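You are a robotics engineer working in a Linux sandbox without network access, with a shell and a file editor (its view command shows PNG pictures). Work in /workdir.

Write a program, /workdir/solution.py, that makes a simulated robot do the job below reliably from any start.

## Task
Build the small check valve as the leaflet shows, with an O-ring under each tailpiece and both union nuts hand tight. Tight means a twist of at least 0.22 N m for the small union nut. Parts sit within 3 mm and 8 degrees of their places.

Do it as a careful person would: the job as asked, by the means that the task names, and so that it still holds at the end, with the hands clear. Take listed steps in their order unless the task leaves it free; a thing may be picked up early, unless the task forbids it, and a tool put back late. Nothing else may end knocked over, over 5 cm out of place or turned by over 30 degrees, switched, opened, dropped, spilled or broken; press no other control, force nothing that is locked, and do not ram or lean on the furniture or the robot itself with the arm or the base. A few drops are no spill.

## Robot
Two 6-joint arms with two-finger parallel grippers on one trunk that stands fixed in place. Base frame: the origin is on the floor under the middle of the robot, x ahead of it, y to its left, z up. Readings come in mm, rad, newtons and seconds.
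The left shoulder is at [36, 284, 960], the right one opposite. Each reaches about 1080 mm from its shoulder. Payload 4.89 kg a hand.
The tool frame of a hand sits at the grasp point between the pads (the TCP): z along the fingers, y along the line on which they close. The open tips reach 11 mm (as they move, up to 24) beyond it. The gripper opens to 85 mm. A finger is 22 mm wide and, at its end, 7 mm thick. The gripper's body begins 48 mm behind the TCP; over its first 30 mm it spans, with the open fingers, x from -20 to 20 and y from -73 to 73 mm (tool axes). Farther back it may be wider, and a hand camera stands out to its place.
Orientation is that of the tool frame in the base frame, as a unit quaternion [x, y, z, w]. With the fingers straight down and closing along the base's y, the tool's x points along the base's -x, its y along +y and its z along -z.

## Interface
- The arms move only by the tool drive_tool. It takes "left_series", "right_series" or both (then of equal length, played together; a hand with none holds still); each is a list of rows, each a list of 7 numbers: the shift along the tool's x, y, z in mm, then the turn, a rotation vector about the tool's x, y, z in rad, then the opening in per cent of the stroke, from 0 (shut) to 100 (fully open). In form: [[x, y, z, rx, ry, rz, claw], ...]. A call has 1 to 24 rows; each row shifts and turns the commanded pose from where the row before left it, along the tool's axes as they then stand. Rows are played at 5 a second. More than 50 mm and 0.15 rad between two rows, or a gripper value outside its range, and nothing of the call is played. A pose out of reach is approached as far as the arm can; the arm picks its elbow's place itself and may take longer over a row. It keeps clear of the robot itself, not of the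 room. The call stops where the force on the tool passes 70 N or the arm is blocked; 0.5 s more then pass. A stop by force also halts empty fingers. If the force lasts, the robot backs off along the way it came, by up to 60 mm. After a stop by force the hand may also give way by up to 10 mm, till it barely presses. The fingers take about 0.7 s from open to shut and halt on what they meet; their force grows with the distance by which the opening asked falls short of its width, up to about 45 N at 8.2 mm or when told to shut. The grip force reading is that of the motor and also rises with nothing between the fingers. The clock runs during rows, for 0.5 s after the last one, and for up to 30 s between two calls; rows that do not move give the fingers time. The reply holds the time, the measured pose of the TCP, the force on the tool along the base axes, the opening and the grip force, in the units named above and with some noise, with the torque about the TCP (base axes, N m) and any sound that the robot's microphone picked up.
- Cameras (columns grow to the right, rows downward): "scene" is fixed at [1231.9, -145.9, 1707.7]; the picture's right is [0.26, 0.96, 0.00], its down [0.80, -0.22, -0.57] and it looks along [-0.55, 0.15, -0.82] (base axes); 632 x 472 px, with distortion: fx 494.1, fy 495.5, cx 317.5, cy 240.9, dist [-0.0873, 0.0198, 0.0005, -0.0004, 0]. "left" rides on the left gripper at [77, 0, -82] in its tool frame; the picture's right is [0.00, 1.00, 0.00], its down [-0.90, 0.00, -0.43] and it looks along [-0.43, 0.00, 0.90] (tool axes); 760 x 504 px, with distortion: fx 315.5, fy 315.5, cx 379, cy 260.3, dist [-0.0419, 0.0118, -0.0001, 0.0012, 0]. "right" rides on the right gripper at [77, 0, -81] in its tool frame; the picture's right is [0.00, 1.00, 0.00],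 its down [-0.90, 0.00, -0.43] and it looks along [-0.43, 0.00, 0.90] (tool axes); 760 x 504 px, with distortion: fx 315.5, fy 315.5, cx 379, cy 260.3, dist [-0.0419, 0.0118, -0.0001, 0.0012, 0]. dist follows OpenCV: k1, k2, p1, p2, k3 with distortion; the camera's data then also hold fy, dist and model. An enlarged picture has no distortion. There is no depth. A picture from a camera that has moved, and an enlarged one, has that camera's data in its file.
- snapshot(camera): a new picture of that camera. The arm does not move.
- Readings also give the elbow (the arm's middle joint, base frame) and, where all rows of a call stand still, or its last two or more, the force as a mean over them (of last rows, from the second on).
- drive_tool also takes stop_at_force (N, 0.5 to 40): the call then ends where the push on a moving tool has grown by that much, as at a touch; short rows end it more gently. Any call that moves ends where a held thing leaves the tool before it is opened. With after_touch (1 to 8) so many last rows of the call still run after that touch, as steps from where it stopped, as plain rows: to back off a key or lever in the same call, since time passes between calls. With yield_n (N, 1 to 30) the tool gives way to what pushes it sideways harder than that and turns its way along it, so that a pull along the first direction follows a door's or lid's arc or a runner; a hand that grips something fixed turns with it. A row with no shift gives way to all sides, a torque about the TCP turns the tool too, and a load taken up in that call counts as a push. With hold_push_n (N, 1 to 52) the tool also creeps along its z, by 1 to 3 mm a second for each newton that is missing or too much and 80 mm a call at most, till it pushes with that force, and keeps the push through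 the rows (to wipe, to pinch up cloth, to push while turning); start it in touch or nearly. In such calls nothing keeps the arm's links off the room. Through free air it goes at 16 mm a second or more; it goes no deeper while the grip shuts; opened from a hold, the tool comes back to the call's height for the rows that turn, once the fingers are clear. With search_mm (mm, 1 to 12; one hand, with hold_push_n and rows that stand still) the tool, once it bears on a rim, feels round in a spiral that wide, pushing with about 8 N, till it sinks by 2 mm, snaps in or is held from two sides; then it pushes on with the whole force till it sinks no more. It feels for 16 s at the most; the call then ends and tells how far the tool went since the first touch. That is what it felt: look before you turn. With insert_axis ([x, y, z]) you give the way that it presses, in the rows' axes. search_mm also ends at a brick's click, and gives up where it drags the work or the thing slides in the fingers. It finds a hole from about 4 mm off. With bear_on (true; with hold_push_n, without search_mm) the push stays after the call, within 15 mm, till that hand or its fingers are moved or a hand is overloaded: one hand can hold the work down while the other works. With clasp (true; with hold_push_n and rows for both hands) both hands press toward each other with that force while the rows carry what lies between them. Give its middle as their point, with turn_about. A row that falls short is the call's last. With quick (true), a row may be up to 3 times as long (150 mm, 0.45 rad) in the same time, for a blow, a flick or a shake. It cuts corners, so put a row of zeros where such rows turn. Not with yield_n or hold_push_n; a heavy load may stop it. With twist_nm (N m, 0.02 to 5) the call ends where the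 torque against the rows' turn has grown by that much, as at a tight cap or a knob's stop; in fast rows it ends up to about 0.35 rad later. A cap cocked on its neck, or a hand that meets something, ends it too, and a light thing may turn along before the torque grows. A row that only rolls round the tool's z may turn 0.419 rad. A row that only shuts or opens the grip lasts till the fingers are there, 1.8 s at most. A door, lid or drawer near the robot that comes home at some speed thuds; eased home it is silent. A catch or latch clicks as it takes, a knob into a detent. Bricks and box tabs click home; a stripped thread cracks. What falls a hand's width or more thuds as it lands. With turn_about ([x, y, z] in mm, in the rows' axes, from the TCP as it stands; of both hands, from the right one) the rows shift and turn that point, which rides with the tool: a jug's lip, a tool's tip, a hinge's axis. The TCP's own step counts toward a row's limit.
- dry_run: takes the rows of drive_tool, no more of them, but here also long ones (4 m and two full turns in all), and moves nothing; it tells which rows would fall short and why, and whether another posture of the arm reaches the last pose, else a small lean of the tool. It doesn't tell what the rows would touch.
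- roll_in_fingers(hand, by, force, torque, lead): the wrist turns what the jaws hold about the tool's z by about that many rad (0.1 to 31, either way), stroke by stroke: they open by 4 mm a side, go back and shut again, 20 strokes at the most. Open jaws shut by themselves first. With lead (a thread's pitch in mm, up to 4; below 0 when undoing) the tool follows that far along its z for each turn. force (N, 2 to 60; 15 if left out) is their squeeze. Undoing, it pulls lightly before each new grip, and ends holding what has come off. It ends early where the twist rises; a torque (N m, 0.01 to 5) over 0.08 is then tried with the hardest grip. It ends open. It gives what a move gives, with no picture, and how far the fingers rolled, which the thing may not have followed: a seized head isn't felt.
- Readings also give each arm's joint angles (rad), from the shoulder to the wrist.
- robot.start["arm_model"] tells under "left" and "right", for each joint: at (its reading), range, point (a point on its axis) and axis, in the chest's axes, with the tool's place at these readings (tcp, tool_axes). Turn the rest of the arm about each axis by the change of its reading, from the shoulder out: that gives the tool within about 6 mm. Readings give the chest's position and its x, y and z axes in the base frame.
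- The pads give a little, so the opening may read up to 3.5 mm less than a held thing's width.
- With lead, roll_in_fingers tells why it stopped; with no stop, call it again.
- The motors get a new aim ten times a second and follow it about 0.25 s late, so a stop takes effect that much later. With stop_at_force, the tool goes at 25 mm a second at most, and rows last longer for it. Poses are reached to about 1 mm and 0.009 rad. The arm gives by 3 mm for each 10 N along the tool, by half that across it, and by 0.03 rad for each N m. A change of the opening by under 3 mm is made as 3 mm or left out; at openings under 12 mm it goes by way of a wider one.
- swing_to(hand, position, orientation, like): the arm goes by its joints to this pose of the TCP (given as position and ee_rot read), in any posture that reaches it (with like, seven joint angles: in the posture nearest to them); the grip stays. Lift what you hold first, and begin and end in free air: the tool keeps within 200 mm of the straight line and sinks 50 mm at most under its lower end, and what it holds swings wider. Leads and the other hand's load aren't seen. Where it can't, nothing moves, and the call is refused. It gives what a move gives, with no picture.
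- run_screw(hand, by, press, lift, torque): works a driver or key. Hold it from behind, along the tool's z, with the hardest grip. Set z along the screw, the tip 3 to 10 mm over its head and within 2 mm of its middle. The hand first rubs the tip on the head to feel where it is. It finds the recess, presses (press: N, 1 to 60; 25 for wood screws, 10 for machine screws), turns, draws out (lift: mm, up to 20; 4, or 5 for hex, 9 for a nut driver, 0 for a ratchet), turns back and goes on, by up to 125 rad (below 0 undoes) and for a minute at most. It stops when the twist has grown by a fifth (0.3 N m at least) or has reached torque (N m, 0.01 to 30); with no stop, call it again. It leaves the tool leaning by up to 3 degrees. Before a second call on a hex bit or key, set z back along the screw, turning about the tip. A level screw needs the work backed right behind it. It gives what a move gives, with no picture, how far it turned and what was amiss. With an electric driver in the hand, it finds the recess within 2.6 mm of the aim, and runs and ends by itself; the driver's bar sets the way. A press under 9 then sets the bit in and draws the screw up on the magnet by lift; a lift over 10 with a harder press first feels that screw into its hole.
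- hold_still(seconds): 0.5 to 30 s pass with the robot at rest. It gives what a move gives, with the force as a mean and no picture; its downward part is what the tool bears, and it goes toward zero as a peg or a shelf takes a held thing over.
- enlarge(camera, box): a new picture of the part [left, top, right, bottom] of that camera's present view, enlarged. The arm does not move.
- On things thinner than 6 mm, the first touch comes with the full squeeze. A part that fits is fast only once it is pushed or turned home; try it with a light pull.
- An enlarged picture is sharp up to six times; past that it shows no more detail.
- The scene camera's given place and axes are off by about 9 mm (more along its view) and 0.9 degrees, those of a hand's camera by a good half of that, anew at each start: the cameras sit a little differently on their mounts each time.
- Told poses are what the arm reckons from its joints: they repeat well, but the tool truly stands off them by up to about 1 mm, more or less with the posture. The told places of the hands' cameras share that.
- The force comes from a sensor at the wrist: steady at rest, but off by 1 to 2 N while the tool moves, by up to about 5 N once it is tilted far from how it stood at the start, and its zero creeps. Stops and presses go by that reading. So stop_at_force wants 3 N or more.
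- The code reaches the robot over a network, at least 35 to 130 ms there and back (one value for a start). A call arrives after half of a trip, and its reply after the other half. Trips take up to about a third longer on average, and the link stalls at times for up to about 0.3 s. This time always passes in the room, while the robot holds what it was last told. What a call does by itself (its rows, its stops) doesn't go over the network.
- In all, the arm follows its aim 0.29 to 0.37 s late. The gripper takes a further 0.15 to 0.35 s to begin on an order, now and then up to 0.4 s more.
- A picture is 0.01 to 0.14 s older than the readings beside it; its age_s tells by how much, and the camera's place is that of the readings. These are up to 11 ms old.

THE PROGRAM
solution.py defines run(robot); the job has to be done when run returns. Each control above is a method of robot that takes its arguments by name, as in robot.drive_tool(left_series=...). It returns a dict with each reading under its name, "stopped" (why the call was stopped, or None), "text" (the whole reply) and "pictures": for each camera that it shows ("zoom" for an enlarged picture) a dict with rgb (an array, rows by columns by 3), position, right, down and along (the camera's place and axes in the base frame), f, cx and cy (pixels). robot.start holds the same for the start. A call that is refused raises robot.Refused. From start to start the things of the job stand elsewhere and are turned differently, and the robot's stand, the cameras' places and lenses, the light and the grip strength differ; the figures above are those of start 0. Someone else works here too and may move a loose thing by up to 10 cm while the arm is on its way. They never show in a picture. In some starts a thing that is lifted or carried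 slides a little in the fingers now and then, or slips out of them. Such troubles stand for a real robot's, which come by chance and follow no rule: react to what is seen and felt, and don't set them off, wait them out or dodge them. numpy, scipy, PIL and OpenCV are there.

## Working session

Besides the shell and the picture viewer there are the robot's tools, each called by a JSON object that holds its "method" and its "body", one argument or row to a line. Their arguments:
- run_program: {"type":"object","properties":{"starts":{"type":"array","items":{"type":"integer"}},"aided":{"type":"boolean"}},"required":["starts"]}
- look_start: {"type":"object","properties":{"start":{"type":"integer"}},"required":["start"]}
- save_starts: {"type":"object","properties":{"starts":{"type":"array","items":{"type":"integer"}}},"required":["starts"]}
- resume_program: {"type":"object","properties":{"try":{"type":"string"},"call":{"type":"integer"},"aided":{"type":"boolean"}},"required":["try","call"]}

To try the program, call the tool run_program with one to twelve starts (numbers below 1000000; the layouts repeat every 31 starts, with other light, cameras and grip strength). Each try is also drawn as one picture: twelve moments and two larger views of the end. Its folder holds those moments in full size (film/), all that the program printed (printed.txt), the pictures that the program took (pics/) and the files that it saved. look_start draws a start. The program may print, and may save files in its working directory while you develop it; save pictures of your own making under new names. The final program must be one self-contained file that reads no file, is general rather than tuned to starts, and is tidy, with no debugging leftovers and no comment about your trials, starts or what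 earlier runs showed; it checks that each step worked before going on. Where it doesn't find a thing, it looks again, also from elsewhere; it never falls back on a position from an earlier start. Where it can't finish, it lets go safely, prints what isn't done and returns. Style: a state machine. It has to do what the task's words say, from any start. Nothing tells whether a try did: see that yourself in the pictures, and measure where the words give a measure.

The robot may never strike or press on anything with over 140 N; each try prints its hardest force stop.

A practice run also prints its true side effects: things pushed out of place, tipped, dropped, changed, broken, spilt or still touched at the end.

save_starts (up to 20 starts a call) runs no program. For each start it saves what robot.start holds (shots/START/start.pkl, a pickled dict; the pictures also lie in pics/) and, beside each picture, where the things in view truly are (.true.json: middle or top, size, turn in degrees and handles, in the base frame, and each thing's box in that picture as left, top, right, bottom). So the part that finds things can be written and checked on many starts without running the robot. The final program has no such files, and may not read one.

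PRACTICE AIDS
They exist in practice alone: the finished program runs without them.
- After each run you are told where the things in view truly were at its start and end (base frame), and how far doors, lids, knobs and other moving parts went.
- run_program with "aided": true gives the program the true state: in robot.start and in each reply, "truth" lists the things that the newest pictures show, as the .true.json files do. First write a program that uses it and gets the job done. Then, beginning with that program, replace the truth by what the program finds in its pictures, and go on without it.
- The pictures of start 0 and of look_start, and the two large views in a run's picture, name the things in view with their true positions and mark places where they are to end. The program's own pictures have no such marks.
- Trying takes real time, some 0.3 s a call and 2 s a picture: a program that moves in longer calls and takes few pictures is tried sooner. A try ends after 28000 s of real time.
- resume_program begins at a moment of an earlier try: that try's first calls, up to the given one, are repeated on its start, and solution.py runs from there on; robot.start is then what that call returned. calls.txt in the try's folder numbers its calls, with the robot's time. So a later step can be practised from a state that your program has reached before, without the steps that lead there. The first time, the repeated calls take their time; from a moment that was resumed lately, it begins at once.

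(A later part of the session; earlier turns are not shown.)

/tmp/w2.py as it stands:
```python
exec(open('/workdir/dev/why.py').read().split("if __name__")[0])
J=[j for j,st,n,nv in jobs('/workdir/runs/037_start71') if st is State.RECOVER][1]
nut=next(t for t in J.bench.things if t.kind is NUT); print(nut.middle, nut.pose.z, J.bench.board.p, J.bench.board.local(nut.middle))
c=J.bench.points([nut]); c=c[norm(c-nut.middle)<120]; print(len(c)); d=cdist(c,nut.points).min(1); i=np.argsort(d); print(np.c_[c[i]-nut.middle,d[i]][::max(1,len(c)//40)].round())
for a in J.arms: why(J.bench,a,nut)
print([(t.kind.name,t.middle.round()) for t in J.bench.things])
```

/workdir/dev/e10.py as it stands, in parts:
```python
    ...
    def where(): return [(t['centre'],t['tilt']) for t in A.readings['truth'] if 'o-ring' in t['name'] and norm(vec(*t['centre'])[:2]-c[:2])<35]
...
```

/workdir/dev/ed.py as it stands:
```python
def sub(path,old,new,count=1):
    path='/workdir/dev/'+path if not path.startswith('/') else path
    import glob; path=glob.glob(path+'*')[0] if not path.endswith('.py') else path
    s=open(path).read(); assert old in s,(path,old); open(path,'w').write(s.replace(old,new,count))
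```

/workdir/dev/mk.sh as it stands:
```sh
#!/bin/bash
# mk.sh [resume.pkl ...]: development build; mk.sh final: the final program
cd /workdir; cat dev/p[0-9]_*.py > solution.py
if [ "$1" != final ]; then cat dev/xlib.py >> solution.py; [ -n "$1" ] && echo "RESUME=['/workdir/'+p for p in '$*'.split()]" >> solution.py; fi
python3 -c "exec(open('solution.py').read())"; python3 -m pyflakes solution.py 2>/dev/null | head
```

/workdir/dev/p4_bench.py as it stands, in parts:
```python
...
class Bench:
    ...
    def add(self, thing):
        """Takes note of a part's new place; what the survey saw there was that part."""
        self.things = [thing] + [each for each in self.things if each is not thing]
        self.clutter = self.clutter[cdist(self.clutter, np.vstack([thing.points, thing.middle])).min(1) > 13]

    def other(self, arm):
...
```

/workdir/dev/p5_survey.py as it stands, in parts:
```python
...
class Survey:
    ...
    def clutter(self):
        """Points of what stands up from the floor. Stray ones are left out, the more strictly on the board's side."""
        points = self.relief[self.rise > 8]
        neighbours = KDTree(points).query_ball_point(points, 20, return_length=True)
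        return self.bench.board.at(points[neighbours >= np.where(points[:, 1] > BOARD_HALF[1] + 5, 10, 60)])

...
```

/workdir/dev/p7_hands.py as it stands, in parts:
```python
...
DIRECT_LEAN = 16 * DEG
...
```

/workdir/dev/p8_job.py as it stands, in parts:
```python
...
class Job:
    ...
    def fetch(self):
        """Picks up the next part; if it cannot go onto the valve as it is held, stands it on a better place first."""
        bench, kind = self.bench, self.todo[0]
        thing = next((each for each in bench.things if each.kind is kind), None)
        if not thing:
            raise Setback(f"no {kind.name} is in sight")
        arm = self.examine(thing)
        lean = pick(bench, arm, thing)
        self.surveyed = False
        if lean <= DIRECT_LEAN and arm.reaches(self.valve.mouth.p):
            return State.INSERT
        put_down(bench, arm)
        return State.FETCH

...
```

View /tmp/a.png

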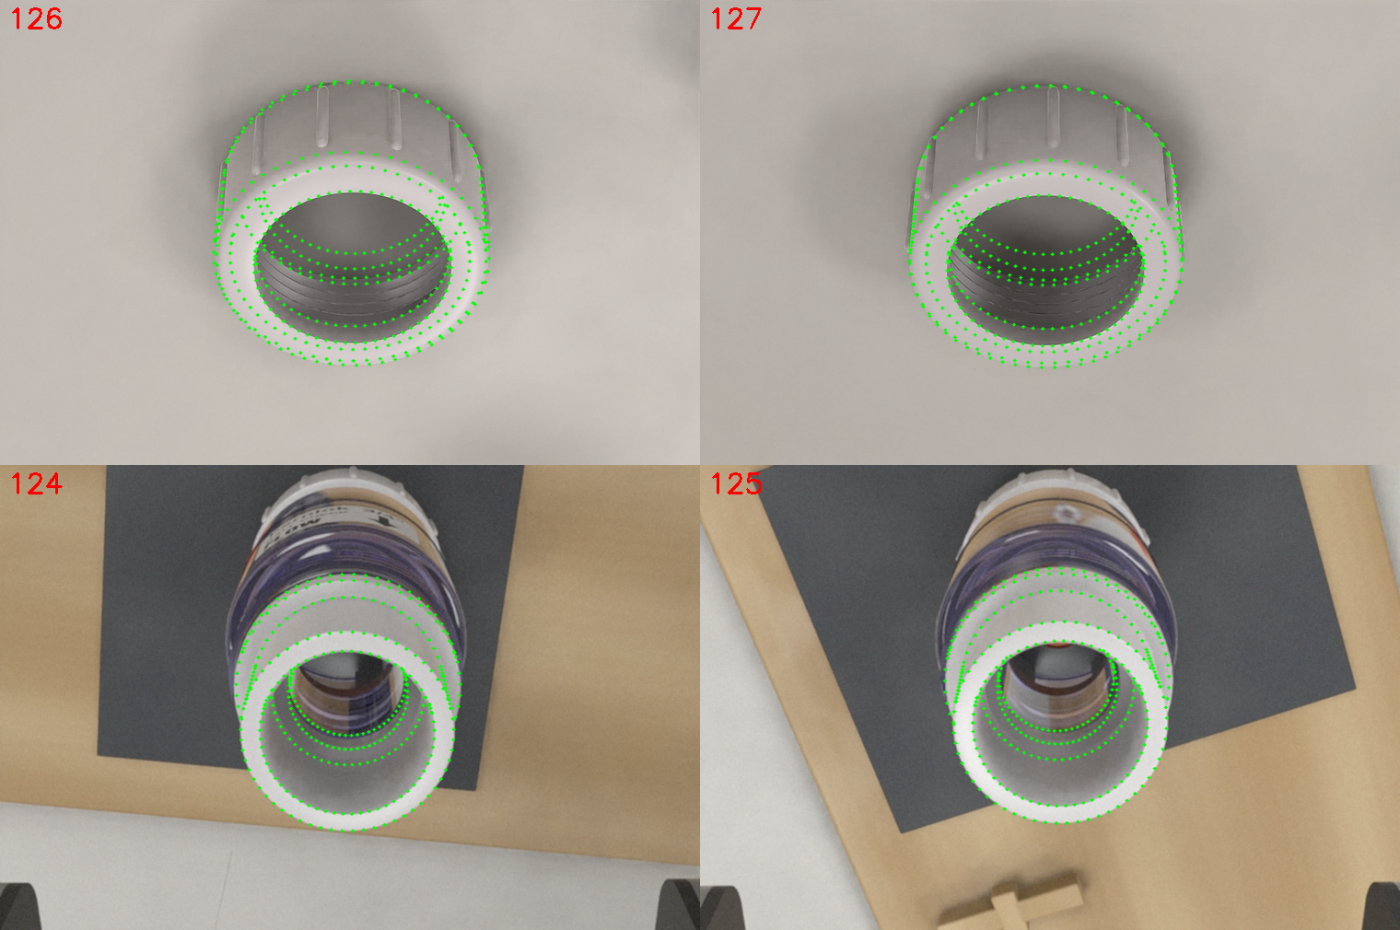

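```bash
cd /workdir && cat > /tmp/e.py <<'E'
exec(open('/workdir/dev/ed.py').read())
sub('p4_','''        self.clutter = self.clutter[cdist(self.clutter, np.vstack([thing.points, thing.middle])).min(1) > 13]
''','''        gaps = cdist(self.clutter, np.vstack([thing.points, thing.middle])).min(1)
        neighbours = KDTree(self.clutter[gaps > 13]).query_ball_point(self.clutter, 15, return_length=True)
        self.clutter = self.clutter[gaps > np.where(neighbours > 6, 13, 30)]
''')
sub('p8_','''        if lean <= DIRECT_LEAN and arm.reaches''','''        if (lean <= DIRECT_LEAN or kind.wall) and arm.reaches''')
E
python3 /tmp/e.py; dev/mk.sh; sed -i 's/^c=J.bench.points/J.bench.add(nut); c=J.bench.points/; s/; print(np.c_\[c.*//' /tmp/w2.py; python3 /tmp/w2.py | head -12
```

```text
[1014.3   112.08  772.32] [-0.01 -0.    1.  ] [650.71  40.16 770.3 ] [363.54  72.18   2.02]
220
   left 0 {'reach': 48}
   left 8 {'reach': 96}
   left 15 {'reach': 96}
   left 25 {'reach': 78, 'floor': 9, 'hand': 5, 'wrist': 1, 'OK': 3}
   left 35 {'reach': 70, 'floor': 13, 'links': 6, 'wrist': 2, 'hand': 3, 'OK': 2}
   left 45 {'reach': 165, 'floor': 38, 'links': 26, 'wrist': 6, 'hand': 5}
   left 52 {'reach': 165, 'floor': 60, 'wrist': 5, 'links': 8, 'hand': 2}
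   left 60 {'reach': 170, 'floor': 58, 'links': 8, 'wrist': 4}
   left 75 {'reach': 120}
   right 0 {'reach': 48}
```

{"method": "run_program", "body": {
  "starts": [62,94,65,67,68,69,70,71,72,73,74,77],
  "aided": true
}}

```text
start 62: the program ran to its end; ended at 1161 s after 693 calls; force stops 0; side effects: none; picture: runs/040_start62/film.png
truly, at the start (base frame, mm): clear valve body middle [707.0, 201.0, 785.0], turned 179.0 degrees; grey ball cage middle [867.0, 45.0, 795.0], turned 73.0 degrees; orange check ball middle [568.0, 25.0, 781.0], turned -104.0 degrees; thick seat seal middle [795.0, -60.0, 781.0], turned 0.0 degrees; small tailpiece middle [591.0, -102.0, 783.0], turned -156.0 degrees; small tailpiece middle [499.0, -114.0, 781.0], turned 12.0 degrees; white seat carrier middle [561.0, 102.0, 778.0], turned 173.0 degrees; thin o-ring middle [465.0, 35.0, 780.0], turned 0.0 degrees; small union nut middle [856.0, -48.0, 782.0], turned -6.0 degrees; thin o-ring middle [465.0, -50.0, 780.0], turned 0.0 degrees; small union nut middle [967.0, -110.0, 779.0], turned 156.0 degrees; inlet union nut middle [495.0, 248.0, 791.0], turned -114.0 degrees; clear check valve middle [550.0, 224.0, 791.0], turned 66.0 degrees; inlet tailpiece middle [478.0, 256.0, 791.0], turned 66.0 degrees; outlet union nut middle [606.0, 199.0, 791.0], turned 66.0 degrees; outlet tailpiece middle [623.0, 191.0, 791.0], turned -114.0 degrees
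truly, at the end (base frame, mm): clear valve body middle [690.0, -9.0, 851.0], turned 81.0 degrees; grey ball cage middle [691.0, -8.0, 846.0], turned 119.0 degrees; orange check ball middle [691.0, -8.0, 857.0], turned -120.0 degrees; thick seat seal middle [690.0, -8.0, 873.0], turned 56.0 degrees; small tailpiece middle [691.0, -8.0, 785.0], turned 83.0 degrees; small tailpiece middle [691.0, -8.0, 917.0], turned -121.0 degrees; white seat carrier middle [690.0, -9.0, 889.0], turned 52.0 degrees; small union nut middle [690.0, -9.0, 901.0], turned -132.0 degrees; small union nut middle [690.0, -9.0, 800.0], turned -94.0 degrees; valve leaflet middle [519.0, 469.0, 893.0], turned -2.0 degrees
truly, parts that move: desk sign back leaf turns from -20 (shut) to 0 (open) degrees: 0 at the start, 0 to 0 on the way, 0 at the end
nut tight at 0.82 N m
nut tight at 0.34 N m

start 94: the program ran to its end; ended at 1739 s after 1006 calls; force stops 0; side effects: none; picture: runs/040_start94/film.png
truly, at the start (base frame, mm): clear valve body middle [770.0, 147.0, 784.0], turned 174.0 degrees; grey ball cage middle [825.0, -27.0, 795.0], turned 35.0 degrees; orange check ball middle [749.0, -19.0, 783.0], turned 69.0 degrees; thick seat seal middle [845.0, -110.0, 781.0], turned 0.0 degrees; small tailpiece middle [711.0, -147.0, 784.0], turned 51.0 degrees; small tailpiece middle [599.0, -82.0, 783.0], turned -73.0 degrees; white seat carrier middle [696.0, -29.0, 785.0], turned 76.0 degrees; thin o-ring middle [515.0, -15.0, 780.0], turned 0.0 degrees; small union nut middle [905.0, -8.0, 782.0], turned 109.0 degrees; thin o-ring middle [515.0, -100.0, 780.0], turned 0.0 degrees; small union nut middle [1031.0, -145.0, 779.0], turned 141.0 degrees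; inlet union nut middle [545.0, 198.0, 791.0], turned -114.0 degrees; inlet tailpiece middle [528.0, 206.0, 791.0], turned 66.0 degrees; clear check valve middle [600.0, 174.0, 791.0], turned 66.0 degrees; outlet union nut middle [656.0, 149.0, 791.0], turned 66.0 degrees; outlet tailpiece middle [673.0, 141.0, 791.0], turned -114.0 degrees
truly, at the end (base frame, mm): clear valve body middle [750.0, -55.0, 797.0], turned -141.0 degrees; small tailpiece middle [708.0, -4.0, 797.0], turned -140.0 degrees; small tailpiece middle [792.0, -106.0, 797.0], turned 41.0 degrees; small union nut middle [782.0, -94.0, 797.0], turned 39.0 degrees; small union nut middle [718.0, -16.0, 797.0], turned -141.0 degrees; valve leaflet middle [573.0, 422.0, 893.0], turned -1.0 degrees
truly, parts that move: desk sign back leaf turns from -20 (shut) to 0 (open) degrees: 0 at the start, 0 to 0 on the way, 0 at the end
insert: no body is at [728. -79. 824.]
insert: the right arm was stopped: stopped in row 8 (right hand): the held thing left the tool; the commanded pose is now the measured one
nut tight at 0.37 N m
nut tight at 0.39 N m
stand: no body is at [731. -52. 851.]
stand: the fingers met something on their way to the body
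survey: the valve's body is not in sight
stand: the fingers met something on their way to the body
stand: no body is at [741. -40. 807.]

start 65: the program ran to its end; ended at 1150 s after 668 calls; force stops 0; side effects: none; picture: runs/040_start65/film.png
truly, at the start (base frame, mm): clear valve body middle [767.0, -38.0, 823.0], turned -87.0 degrees; grey ball cage middle [933.0, -129.0, 795.0], turned -157.0 degrees; orange check ball middle [713.0, -128.0, 783.0], turned 158.0 degrees; thick seat seal middle [845.0, -160.0, 781.0], turned 0.0 degrees; small tailpiece middle [592.0, -35.0, 783.0], turned 7.0 degrees; small tailpiece middle [588.0, -216.0, 780.0], turned -166.0 degrees; white seat carrier middle [620.0, -117.0, 783.0], turned -164.0 degrees; thin o-ring middle [515.0, -65.0, 780.0], turned 0.0 degrees; small union nut middle [920.0, -65.0, 782.0], turned 0.0 degrees; thin o-ring middle [515.0, -150.0, 780.0], turned 0.0 degrees; small union nut middle [937.0, -227.0, 777.0], turned -57.0 degrees; valve leaflet middle [574.0, 377.0, 893.0], turned 1.0 degrees; red desk sign middle [829.0, 246.0, 807.0], turned -16.0 degrees; desk sign back leaf middle [835.0, 265.0, 807.0], turned to 0.0 degrees (shut -20.0, open 0.0); clear check valve middle [600.0, 124.0, 791.0], turned 66.0 degrees; outlet union nut middle [656.0, 99.0, 791.0], turned 66.0 degrees
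truly, at the end (base frame, mm): clear valve body middle [720.0, -91.0, 851.0], turned 87.0 degrees; grey ball cage middle [721.0, -90.0, 855.0], turned 83.0 degrees; small tailpiece middle [721.0, -90.0, 785.0], turned 65.0 degrees; small tailpiece middle [588.0, -216.0, 780.0], turned -166.0 degrees; small union nut middle [720.0, -91.0, 800.0], turned -128.0 degrees; thin o-ring middle [724.0, -94.0, 904.0], turned 107.0 degrees; small union nut middle [937.0, -227.0, 777.0], turned -57.0 degrees; valve leaflet middle [574.0, 377.0, 893.0], turned 1.0 degrees
truly, parts that move: desk sign back leaf turns from -20 (shut) to 0 (open) degrees: 0 at the start, 0 to 0 on the way, 0 at the end
nut tight at 0.41 N m
fetch: the fingers met something on their way to the O-ring
fetch: the fingers met something on their way to the O-ring
fetch: the fingers met something on their way to the O-ring
fetch: the fingers met something on their way to the O-ring
fetch: the fingers met something on their way to the O-ring
not done: O-ring, tailpiece, union nut

start 67: the program ran to its end; ended at 1286 s after 739 calls; force stops 0; side effects: none; picture: runs/040_start67/film.png
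truly, at the start (base frame, mm): clear valve body middle [742.0, 297.0, 785.0], turned -3.0 degrees; grey ball cage middle [856.0, 117.0, 795.0], turned -112.0 degrees; orange check ball middle [633.0, 168.0, 781.0], turned -172.0 degrees; thick seat seal middle [845.0, 40.0, 781.0], turned 0.0 degrees; small tailpiece middle [587.0, 55.0, 783.0], turned -127.0 degrees; small tailpiece middle [783.0, 4.0, 784.0], turned 56.0 degrees; white seat carrier middle [675.0, 98.0, 784.0], turned 38.0 degrees; thin o-ring middle [515.0, 135.0, 780.0], turned 0.0 degrees; small union nut middle [920.0, 135.0, 782.0], turned 0.0 degrees; thin o-ring middle [515.0, 50.0, 780.0], turned 0.0 degrees; small union nut middle [963.0, 63.0, 782.0], turned -71.0 degrees; inlet tailpiece middle [528.0, 356.0, 791.0], turned 66.0 degrees; inlet union nut middle [545.0, 348.0, 791.0], turned -114.0 degrees; clear check valve middle [600.0, 324.0, 791.0], turned 66.0 degrees; valve leaflet middle [570.0, 536.0, 893.0], turned -2.0 degrees; outlet union nut middle [656.0, 299.0, 791.0], turned 66.0 degrees
truly, at the end (base frame, mm): clear valve body middle [731.0, 59.0, 851.0], turned -25.0 degrees; grey ball cage middle [731.0, 60.0, 846.0], turned 169.0 degrees; orange check ball middle [731.0, 60.0, 857.0], turned -24.0 degrees; thick seat seal middle [731.0, 60.0, 873.0], turned 51.0 degrees; small tailpiece middle [731.0, 60.0, 785.0], turned 66.0 degrees; small tailpiece middle [731.0, 60.0, 917.0], turned -82.0 degrees; white seat carrier middle [731.0, 59.0, 889.0], turned -39.0 degrees; thin o-ring middle [731.0, 59.0, 902.0], turned 79.0 degrees; small union nut middle [731.0, 59.0, 901.0], turned -74.0 degrees; small union nut middle [731.0, 59.0, 800.0], turned -26.0 degrees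; valve leaflet middle [570.0, 536.0, 893.0], turned -2.0 degrees
truly, parts that move: desk sign back leaf turns from -20 (shut) to 0 (open) degrees: 0 at the start, 0 to 0 on the way, 0 at the end
fetch: no tailpiece is at [587.  55. 784.]
nut tight at 0.38 N m
nut tight at 0.38 N m

start 68: the program ran to its end; ended at 1140 s after 662 calls; force stops 0; side effects: cv ring b on the floor; picture: runs/040_start68/film.png
truly, at the start (base frame, mm): clear valve body middle [536.0, 149.0, 785.0], turned 39.0 degrees; grey ball cage middle [867.0, -40.0, 795.0], turned -94.0 degrees; orange check ball middle [704.0, -83.0, 783.0], turned -75.0 degrees; thick seat seal middle [795.0, -60.0, 781.0], turned 0.0 degrees; small tailpiece middle [481.0, 98.0, 780.0], turned -16.0 degrees; small tailpiece middle [408.0, 58.0, 780.0], turned -88.0 degrees; white seat carrier middle [570.0, -70.0, 783.0], turned 77.0 degrees; thin o-ring middle [465.0, 35.0, 780.0], turned 0.0 degrees; small union nut middle [860.0, 32.0, 782.0], turned 98.0 degrees; thin o-ring middle [465.0, -50.0, 780.0], turned 0.0 degrees; small union nut middle [1002.0, -14.0, 777.0], turned 37.0 degrees; clear check valve middle [551.0, 224.0, 791.0], turned 66.0 degrees; outlet union nut middle [607.0, 200.0, 791.0], turned 66.0 degrees; outlet tailpiece middle [624.0, 192.0, 791.0], turned -114.0 degrees; inlet union nut middle [495.0, 249.0, 791.0], turned -114.0 degrees; inlet tailpiece middle [478.0, 256.0, 791.0], turned 66.0 degrees
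truly, at the end (base frame, mm): clear valve body middle [690.0, -10.0, 851.0], turned 45.0 degrees; grey ball cage middle [690.0, -10.0, 855.0], turned 34.0 degrees; orange check ball middle [690.0, -10.0, 837.0], turned 31.0 degrees; small tailpiece middle [690.0, -9.0, 785.0], turned 92.0 degrees; small tailpiece middle [408.0, 58.0, 780.0], turned -88.0 degrees; small union nut middle [690.0, -10.0, 800.0], turned 23.0 degrees; small union nut middle [1003.0, -14.0, 777.0], turned 37.0 degrees; valve leaflet middle [520.0, 460.0, 893.0], turned 0.0 degrees
truly, parts that move: desk sign back leaf turns from -20 (shut) to 0 (open) degrees: 0 at the start, 0 to 0 on the way, 0 at the end
stand: the fingers met something on their way to the body
nut tight at 0.37 N m
check: the O-ring is not in its place
fetch: no O-ring is in sight
fetch: no O-ring is in sight
fetch: no O-ring is in sight
fetch: no O-ring is in sight
not done: O-ring, tailpiece, union nut

start 69: the program ran to its end; ended at 1300 s after 755 calls; force stops 0; side effects: none; picture: runs/040_start69/film.png
truly, at the start (base frame, mm): clear valve body middle [668.0, 125.0, 823.0], turned -76.0 degrees; grey ball cage middle [756.0, 50.0, 795.0], turned -27.0 degrees; orange check ball middle [503.0, 193.0, 771.0], turned 117.0 degrees; thick seat seal middle [745.0, -10.0, 781.0], turned 0.0 degrees; small tailpiece middle [483.0, 145.0, 780.0], turned -13.0 degrees; small tailpiece middle [568.0, -66.0, 780.0], turned -15.0 degrees; white seat carrier middle [677.0, 48.0, 785.0], turned -13.0 degrees; thin o-ring middle [415.0, 85.0, 780.0], turned 0.0 degrees; small union nut middle [820.0, 85.0, 782.0], turned 0.0 degrees; thin o-ring middle [415.0, 0.0, 780.0],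 turned 0.0 degrees; small union nut middle [896.0, 52.0, 782.0], turned -95.0 degrees; red desk sign middle [729.0, 396.0, 807.0], turned -16.0 degrees; desk sign back leaf middle [735.0, 415.0, 807.0], turned to 0.0 degrees (shut -20.0, open 0.0); outlet tailpiece middle [573.0, 241.0, 791.0], turned -114.0 degrees; outlet union nut middle [556.0, 249.0, 791.0], turned 66.0 degrees; valve leaflet middle [473.0, 516.0, 893.0], turned 2.0 degrees
truly, at the end (base frame, mm): clear valve body middle [650.0, 40.0, 852.0], turned 130.0 degrees; grey ball cage middle [651.0, 40.0, 857.0], turned -28.0 degrees; small tailpiece middle [643.0, 40.0, 787.0], turned 81.0 degrees; small tailpiece middle [568.0, -66.0, 780.0], turned -15.0 degrees; thin o-ring middle [644.0, 40.0, 773.0], turned -41.0 degrees; small union nut middle [820.0, 85.0, 782.0], turned 0.0 degrees; small union nut middle [644.0, 40.0, 802.0], turned -26.0 degrees; valve leaflet middle [473.0, 516.0, 893.0], turned 2.0 degrees
truly, parts that move: desk sign back leaf turns from -20 (shut) to 0 (open) degrees: 0 at the start, 0 to 0 on the way, 0 at the end
fetch: the seat seal does not sit properly in the fingers
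check: the O-ring is not in its place
nut tight at 0.39 N m
stand: no body is at [641.  39. 852.]
stand: no body is at [480. 281. 785.]
fetch: no O-ring is in sight
fetch: no O-ring is in sight
fetch: no O-ring is in sight
not done: O-ring, tailpiece, union nut

start 70: the program ran to its end; ended at 1161 s after 681 calls; force stops 0; side effects: cv ring a on the floor; picture: runs/040_start70/film.png
truly, at the start (base frame, mm): clear valve body middle [690.0, 101.0, 784.0], turned 178.0 degrees; grey ball cage middle [750.0, -137.0, 796.0], turned 167.0 degrees; orange check ball middle [644.0, -161.0, 783.0], turned 130.0 degrees; thick seat seal middle [795.0, -160.0, 781.0], turned 0.0 degrees; small tailpiece middle [535.0, -4.0, 780.0], turned 107.0 degrees; small tailpiece middle [533.0, -111.0, 783.0], turned 143.0 degrees; white seat carrier middle [697.0, -113.0, 785.0], turned 103.0 degrees; thin o-ring middle [465.0, -65.0, 780.0], turned 0.0 degrees; small union nut middle [856.0, -53.0, 782.0], turned -108.0 degrees; thin o-ring middle [465.0, -150.0, 780.0], turned 0.0 degrees; small union nut middle [949.0, -127.0, 782.0], turned 20.0 degrees; inlet tailpiece middle [478.0, 156.0, 791.0], turned 66.0 degrees; inlet union nut middle [495.0, 148.0, 791.0], turned -114.0 degrees; valve leaflet middle [524.0, 316.0, 893.0], turned 1.0 degrees; plywood valve board middle [700.0, -110.0, 769.0], turned 0.0 degrees; clear check valve middle [550.0, 124.0, 791.0], turned 66.0 degrees
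truly, at the end (base frame, mm): clear valve body middle [690.0, -111.0, 851.0], turned -31.0 degrees; grey ball cage middle [690.0, -111.0, 855.0], turned 80.0 degrees; orange check ball middle [690.0, -110.0, 837.0], turned -64.0 degrees; small tailpiece middle [535.0, -4.0, 780.0], turned 107.0 degrees; small tailpiece middle [690.0, -110.0, 785.0], turned -80.0 degrees; thin o-ring middle [377.0, -259.0, 1.0], turned -50.0 degrees; small union nut middle [690.0, -111.0, 800.0], turned -14.0 degrees; small union nut middle [949.0, -127.0, 782.0], turned 20.0 degrees
truly, parts that move: desk sign back leaf turns from -20 (shut) to 0 (open) degrees: 0 at the start, 0 to 0 on the way, 0 at the end
check: the O-ring is not in its place
nut tight at 0.39 N m
fetch: no O-ring is in sight
fetch: no O-ring is in sight
fetch: no O-ring is in sight
fetch: no O-ring is in sight
fetch: no O-ring is in sight
not done: O-ring, tailpiece, union nut

start 71: the program ran to its end; ended at 1326 s after 792 calls; force stops 0; side effects: none; picture: runs/040_start71/film.png
truly, at the start (base frame, mm): clear valve body middle [617.0, 49.0, 823.0], turned 175.0 degrees; grey ball cage middle [728.0, 48.0, 795.0], turned -5.0 degrees; orange check ball middle [611.0, 124.0, 781.0], turned -63.0 degrees; thick seat seal middle [745.0, -10.0, 781.0], turned 0.0 degrees; small tailpiece middle [564.0, -65.0, 780.0], turned -58.0 degrees; small tailpiece middle [501.0, -49.0, 783.0], turned -176.0 degrees; white seat carrier middle [516.0, 110.0, 783.0], turned 58.0 degrees; thin o-ring middle [415.0, 85.0, 780.0], turned 0.0 degrees; small union nut middle [818.0, 69.0, 782.0], turned 8.0 degrees; thin o-ring middle [415.0, 0.0, 780.0], turned 0.0 degrees; small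 union nut middle [939.0, 92.0, 780.0], turned 121.0 degrees; valve leaflet middle [475.0, 501.0, 893.0], turned 1.0 degrees; red desk sign middle [729.0, 396.0, 807.0], turned -16.0 degrees; desk sign back leaf middle [735.0, 415.0, 807.0], turned to 0.0 degrees (shut -20.0, open 0.0); outlet union nut middle [556.0, 249.0, 791.0], turned 66.0 degrees; outlet tailpiece middle [573.0, 241.0, 791.0], turned -114.0 degrees
truly, at the end (base frame, mm): clear valve body middle [644.0, 37.0, 851.0], turned 178.0 degrees; grey ball cage middle [644.0, 37.0, 846.0], turned 67.0 degrees; orange check ball middle [644.0, 37.0, 857.0], turned 109.0 degrees; thick seat seal middle [644.0, 37.0, 873.0], turned 73.0 degrees; small tailpiece middle [644.0, 37.0, 916.0], turned 178.0 degrees; white seat carrier middle [644.0, 37.0, 889.0], turned -17.0 degrees; thin o-ring middle [644.0, 37.0, 800.0], turned -82.0 degrees; small union nut middle [644.0, 37.0, 901.0], turned -96.0 degrees; small union nut middle [644.0, 37.0, 800.0], turned 39.0 degrees; valve leaflet middle [475.0, 501.0, 893.0], turned 1.0 degrees
truly, parts that move: desk sign back leaf turns from -20 (shut) to 0 (open) degrees: 0 at the start, 0 to 0 on the way, 0 at the end
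nut tight at 0.37 N m
check: the O-ring is not in its place
nut tight at 0.58 N m

start 72: the program ran to its end; ended at 1321 s after 786 calls; force stops 0; side effects: none; picture: runs/040_start72/film.png
truly, at the start (base frame, mm): clear valve body middle [673.0, -85.0, 823.0], turned 127.0 degrees; grey ball cage middle [845.0, 112.0, 774.0], turned 179.0 degrees; orange check ball middle [736.0, 104.0, 771.0], turned -46.0 degrees; thick seat seal middle [845.0, -60.0, 781.0], turned 0.0 degrees; small tailpiece middle [589.0, 51.0, 783.0], turned 126.0 degrees; small tailpiece middle [586.0, -30.0, 783.0], turned -166.0 degrees; white seat carrier middle [655.0, 72.0, 783.0], turned -23.0 degrees; thin o-ring middle [515.0, 35.0, 780.0], turned 0.0 degrees; small union nut middle [818.0, 24.0, 783.0], turned 77.0 degrees; thin o-ring middle [515.0, -50.0, 780.0], turned 0.0 degrees; small union nut middle [947.0, -116.0, 779.0], turned -55.0 degrees; inlet union nut middle [545.0, 248.0, 791.0], turned -114.0 degrees; inlet tailpiece middle [528.0, 256.0, 791.0], turned 66.0 degrees; clear check valve middle [600.0, 224.0, 791.0], turned 66.0 degrees; outlet union nut middle [656.0, 199.0, 791.0], turned 66.0 degrees; outlet tailpiece middle [673.0, 191.0, 791.0], turned -114.0 degrees
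truly, at the end (base frame, mm): clear valve body middle [741.0, -10.0, 851.0], turned -143.0 degrees; grey ball cage middle [742.0, -10.0, 855.0], turned -134.0 degrees; small tailpiece middle [742.0, -9.0, 785.0], turned -53.0 degrees; small tailpiece middle [586.0, -30.0, 783.0], turned -166.0 degrees; small union nut middle [741.0, -10.0, 800.0], turned 13.0 degrees; thin o-ring middle [739.0, -13.0, 904.0], turned 76.0 degrees; small union nut middle [947.0, -116.0, 779.0], turned -55.0 degrees; valve leaflet middle [577.0, 478.0, 893.0], turned 0.0 degrees
truly, parts that move: desk sign back leaf turns from -20 (shut) to 0 (open) degrees: 0 at the start, 0 to 0 on the way, 0 at the end
fetch: the left hand cannot get at the seat seal
nut tight at 0.34 N m
fetch: the fingers met something on their way to the O-ring
fetch: the fingers met something on their way to the O-ring
fetch: the fingers met something on their way to the O-ring
fetch: the fingers met something on their way to the O-ring
fetch: the fingers met something on their way to the O-ring
not done: O-ring, tailpiece, union nut

start 73: the program ran to its end; ended at 1383 s after 785 calls; force stops 0; side effects: cv ring a on the floor; picture: runs/040_start73/film.png
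truly, at the start (base frame, mm): clear valve body middle [705.0, 89.0, 823.0], turned -27.0 degrees; grey ball cage middle [792.0, 54.0, 795.0], turned -143.0 degrees; orange check ball middle [612.0, 151.0, 771.0], turned -121.0 degrees; thick seat seal middle [795.0, -10.0, 781.0], turned 0.0 degrees; small tailpiece middle [549.0, 104.0, 783.0], turned 137.0 degrees; small tailpiece middle [689.0, -47.0, 784.0], turned -35.0 degrees; white seat carrier middle [582.0, 41.0, 783.0], turned -93.0 degrees; thin o-ring middle [465.0, 85.0, 780.0], turned 0.0 degrees; small union nut middle [870.0, 85.0, 782.0], turned 0.0 degrees; thin o-ring middle [465.0, 0.0, 780.0], turned 0.0 degrees; small union nut middle [969.0, -18.0, 782.0], turned -41.0 degrees; clear check valve middle [550.0, 274.0, 791.0], turned 66.0 degrees; inlet union nut middle [495.0, 298.0, 791.0], turned -114.0 degrees; outlet union nut middle [606.0, 249.0, 791.0], turned 66.0 degrees; inlet tailpiece middle [478.0, 306.0, 791.0], turned 66.0 degrees; outlet tailpiece middle [623.0, 241.0, 791.0], turned -114.0 degrees
truly, at the end (base frame, mm): clear valve body middle [690.0, 41.0, 851.0], turned 36.0 degrees; grey ball cage middle [690.0, 41.0, 855.0], turned 74.0 degrees; orange check ball middle [690.0, 41.0, 837.0], turned -99.0 degrees; small tailpiece middle [549.0, 104.0, 783.0], turned 137.0 degrees; small tailpiece middle [690.0, 42.0, 785.0], turned 158.0 degrees; thin o-ring middle [614.0, -576.0, 1.0], turned -172.0 degrees; small union nut middle [690.0, 41.0, 800.0], turned 105.0 degrees; small union nut middle [969.0, -18.0, 782.0], turned -42.0 degrees; valve leaflet middle [514.0, 528.0, 893.0], turned 0.0 degrees
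truly, parts that move: desk sign back leaf turns from -20 (shut) to 0 (open) degrees: 0 at the start, 0 to 0 on the way, 0 at the end
check: the O-ring is not in its place
check: the O-ring is not in its place
fetch: the right arm was stopped: stopped in row 3 (right hand): the held thing left the tool; the commanded pose is now the measured one
nut tight at 0.37 N m
fetch: no O-ring is in sight
fetch: no O-ring is in sight
fetch: no O-ring is in sight
fetch: no O-ring is in sight
fetch: no O-ring is in sight
not done: O-ring, tailpiece, union nut

start 74: the program ran to its end; ended at 1222 s after 700 calls; force stops 0; side effects: cv ring b on the floor; picture: runs/040_start74/film.png
truly, at the start (base frame, mm): clear valve body middle [724.0, -42.0, 823.0], turned -27.0 degrees; grey ball cage middle [799.0, -97.0, 796.0], turned -13.0 degrees; orange check ball middle [656.0, -111.0, 781.0], turned -33.0 degrees; thick seat seal middle [845.0, -160.0, 781.0], turned 0.0 degrees; small tailpiece middle [598.0, -23.0, 783.0], turned 0.0 degrees; small tailpiece middle [598.0, -217.0, 780.0], turned 58.0 degrees; white seat carrier middle [736.0, -137.0, 785.0], turned -165.0 degrees; thin o-ring middle [515.0, -65.0, 780.0], turned 0.0 degrees; small union nut middle [903.0, -148.0, 782.0], turned -100.0 degrees; thin o-ring middle [515.0, -150.0, 780.0], turned 0.0 degrees; small union nut middle [939.0, -62.0, 782.0], turned -69.0 degrees; inlet tailpiece middle [528.0, 156.0, 791.0], turned 66.0 degrees; inlet union nut middle [545.0, 148.0, 791.0], turned -114.0 degrees; clear check valve middle [600.0, 124.0, 791.0], turned 66.0 degrees; valve leaflet middle [572.0, 373.0, 893.0], turned 1.0 degrees; outlet union nut middle [656.0, 99.0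, 791.0], turned 66.0 degrees
truly, at the end (base frame, mm): 
truly, parts that move: desk sign back leaf turns from -20 (shut) to 0 (open) degrees: 0 at the start, 0 to 0 on the way, 0 at the end
fetch: no carrier is at [ 736. -138.  785.]
check: the O-ring is not in its place
nut tight at 0.41 N m
fetch: no O-ring is in sight
fetch: no O-ring is in sight
fetch: no O-ring is in sight
fetch: no O-ring is in sight
fetch: no O-ring is in sight
not done: O-ring, tailpiece, union nut

start 77: the program ran to its end; ended at 1232 s after 702 calls; force stops 0; side effects: none; picture: runs/040_start77/film.png
truly, at the start (base frame, mm): clear valve body middle [714.0, 22.0, 823.0], turned -88.0 degrees; grey ball cage middle [858.0, 80.0, 795.0], turned -172.0 degrees; orange check ball middle [584.0, -34.0, 781.0], turned 176.0 degrees; thick seat seal middle [795.0, -10.0, 781.0], turned 0.0 degrees; small tailpiece middle [646.0, -52.0, 784.0], turned -54.0 degrees; small tailpiece middle [765.0, -68.0, 780.0], turned 72.0 degrees; white seat carrier middle [593.0, 19.0, 783.0], turned -169.0 degrees; thin o-ring middle [465.0, 85.0, 780.0], turned 0.0 degrees; small union nut middle [749.0, 150.0, 778.0], turned -83.0 degrees; thin o-ring middle [465.0, 0.0, 780.0], turned 0.0 degrees; small union nut middle [994.0, -24.0, 779.0], turned -45.0 degrees; outlet tailpiece middle [623.0, 241.0, 791.0], turned -114.0 degrees; outlet union nut middle [606.0, 249.0, 791.0], turned 66.0 degrees; clear check valve middle [550.0, 274.0, 791.0], turned 66.0 degrees; red desk sign middle [779.0, 396.0, 807.0], turned -16.0 degrees; desk sign back leaf middle [785.0, 415.0, 807.0], turned to 0.0 degrees (shut -20.0, open 0.0)
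truly, at the end (base frame, mm): clear valve body middle [690.0, 41.0, 851.0], turned -80.0 degrees; grey ball cage middle [690.0, 42.0, 846.0], turned -102.0 degrees; orange check ball middle [690.0, 42.0, 857.0], turned -126.0 degrees; thick seat seal middle [690.0, 42.0, 873.0], turned 93.0 degrees; small tailpiece middle [690.0, 42.0, 785.0], turned -35.0 degrees; small tailpiece middle [691.0, 42.0, 917.0], turned -37.0 degrees; white seat carrier middle [690.0, 41.0, 889.0], turned 119.0 degrees; small union nut middle [690.0, 41.0, 901.0], turned -132.0 degrees; small union nut middle [690.0, 41.0, 800.0], turned -108.0 degrees; valve leaflet middle [522.0, 529.0, 893.0], turned 1.0 degrees
truly, parts that move: desk sign back leaf turns from -20 (shut) to 0 (open) degrees: 0 at the start, 0 to 0 on the way, 0 at the end
fetch: no carrier is at [593.  19. 784.]
nut tight at 0.38 N m
nut tight at 0.35 N m
```

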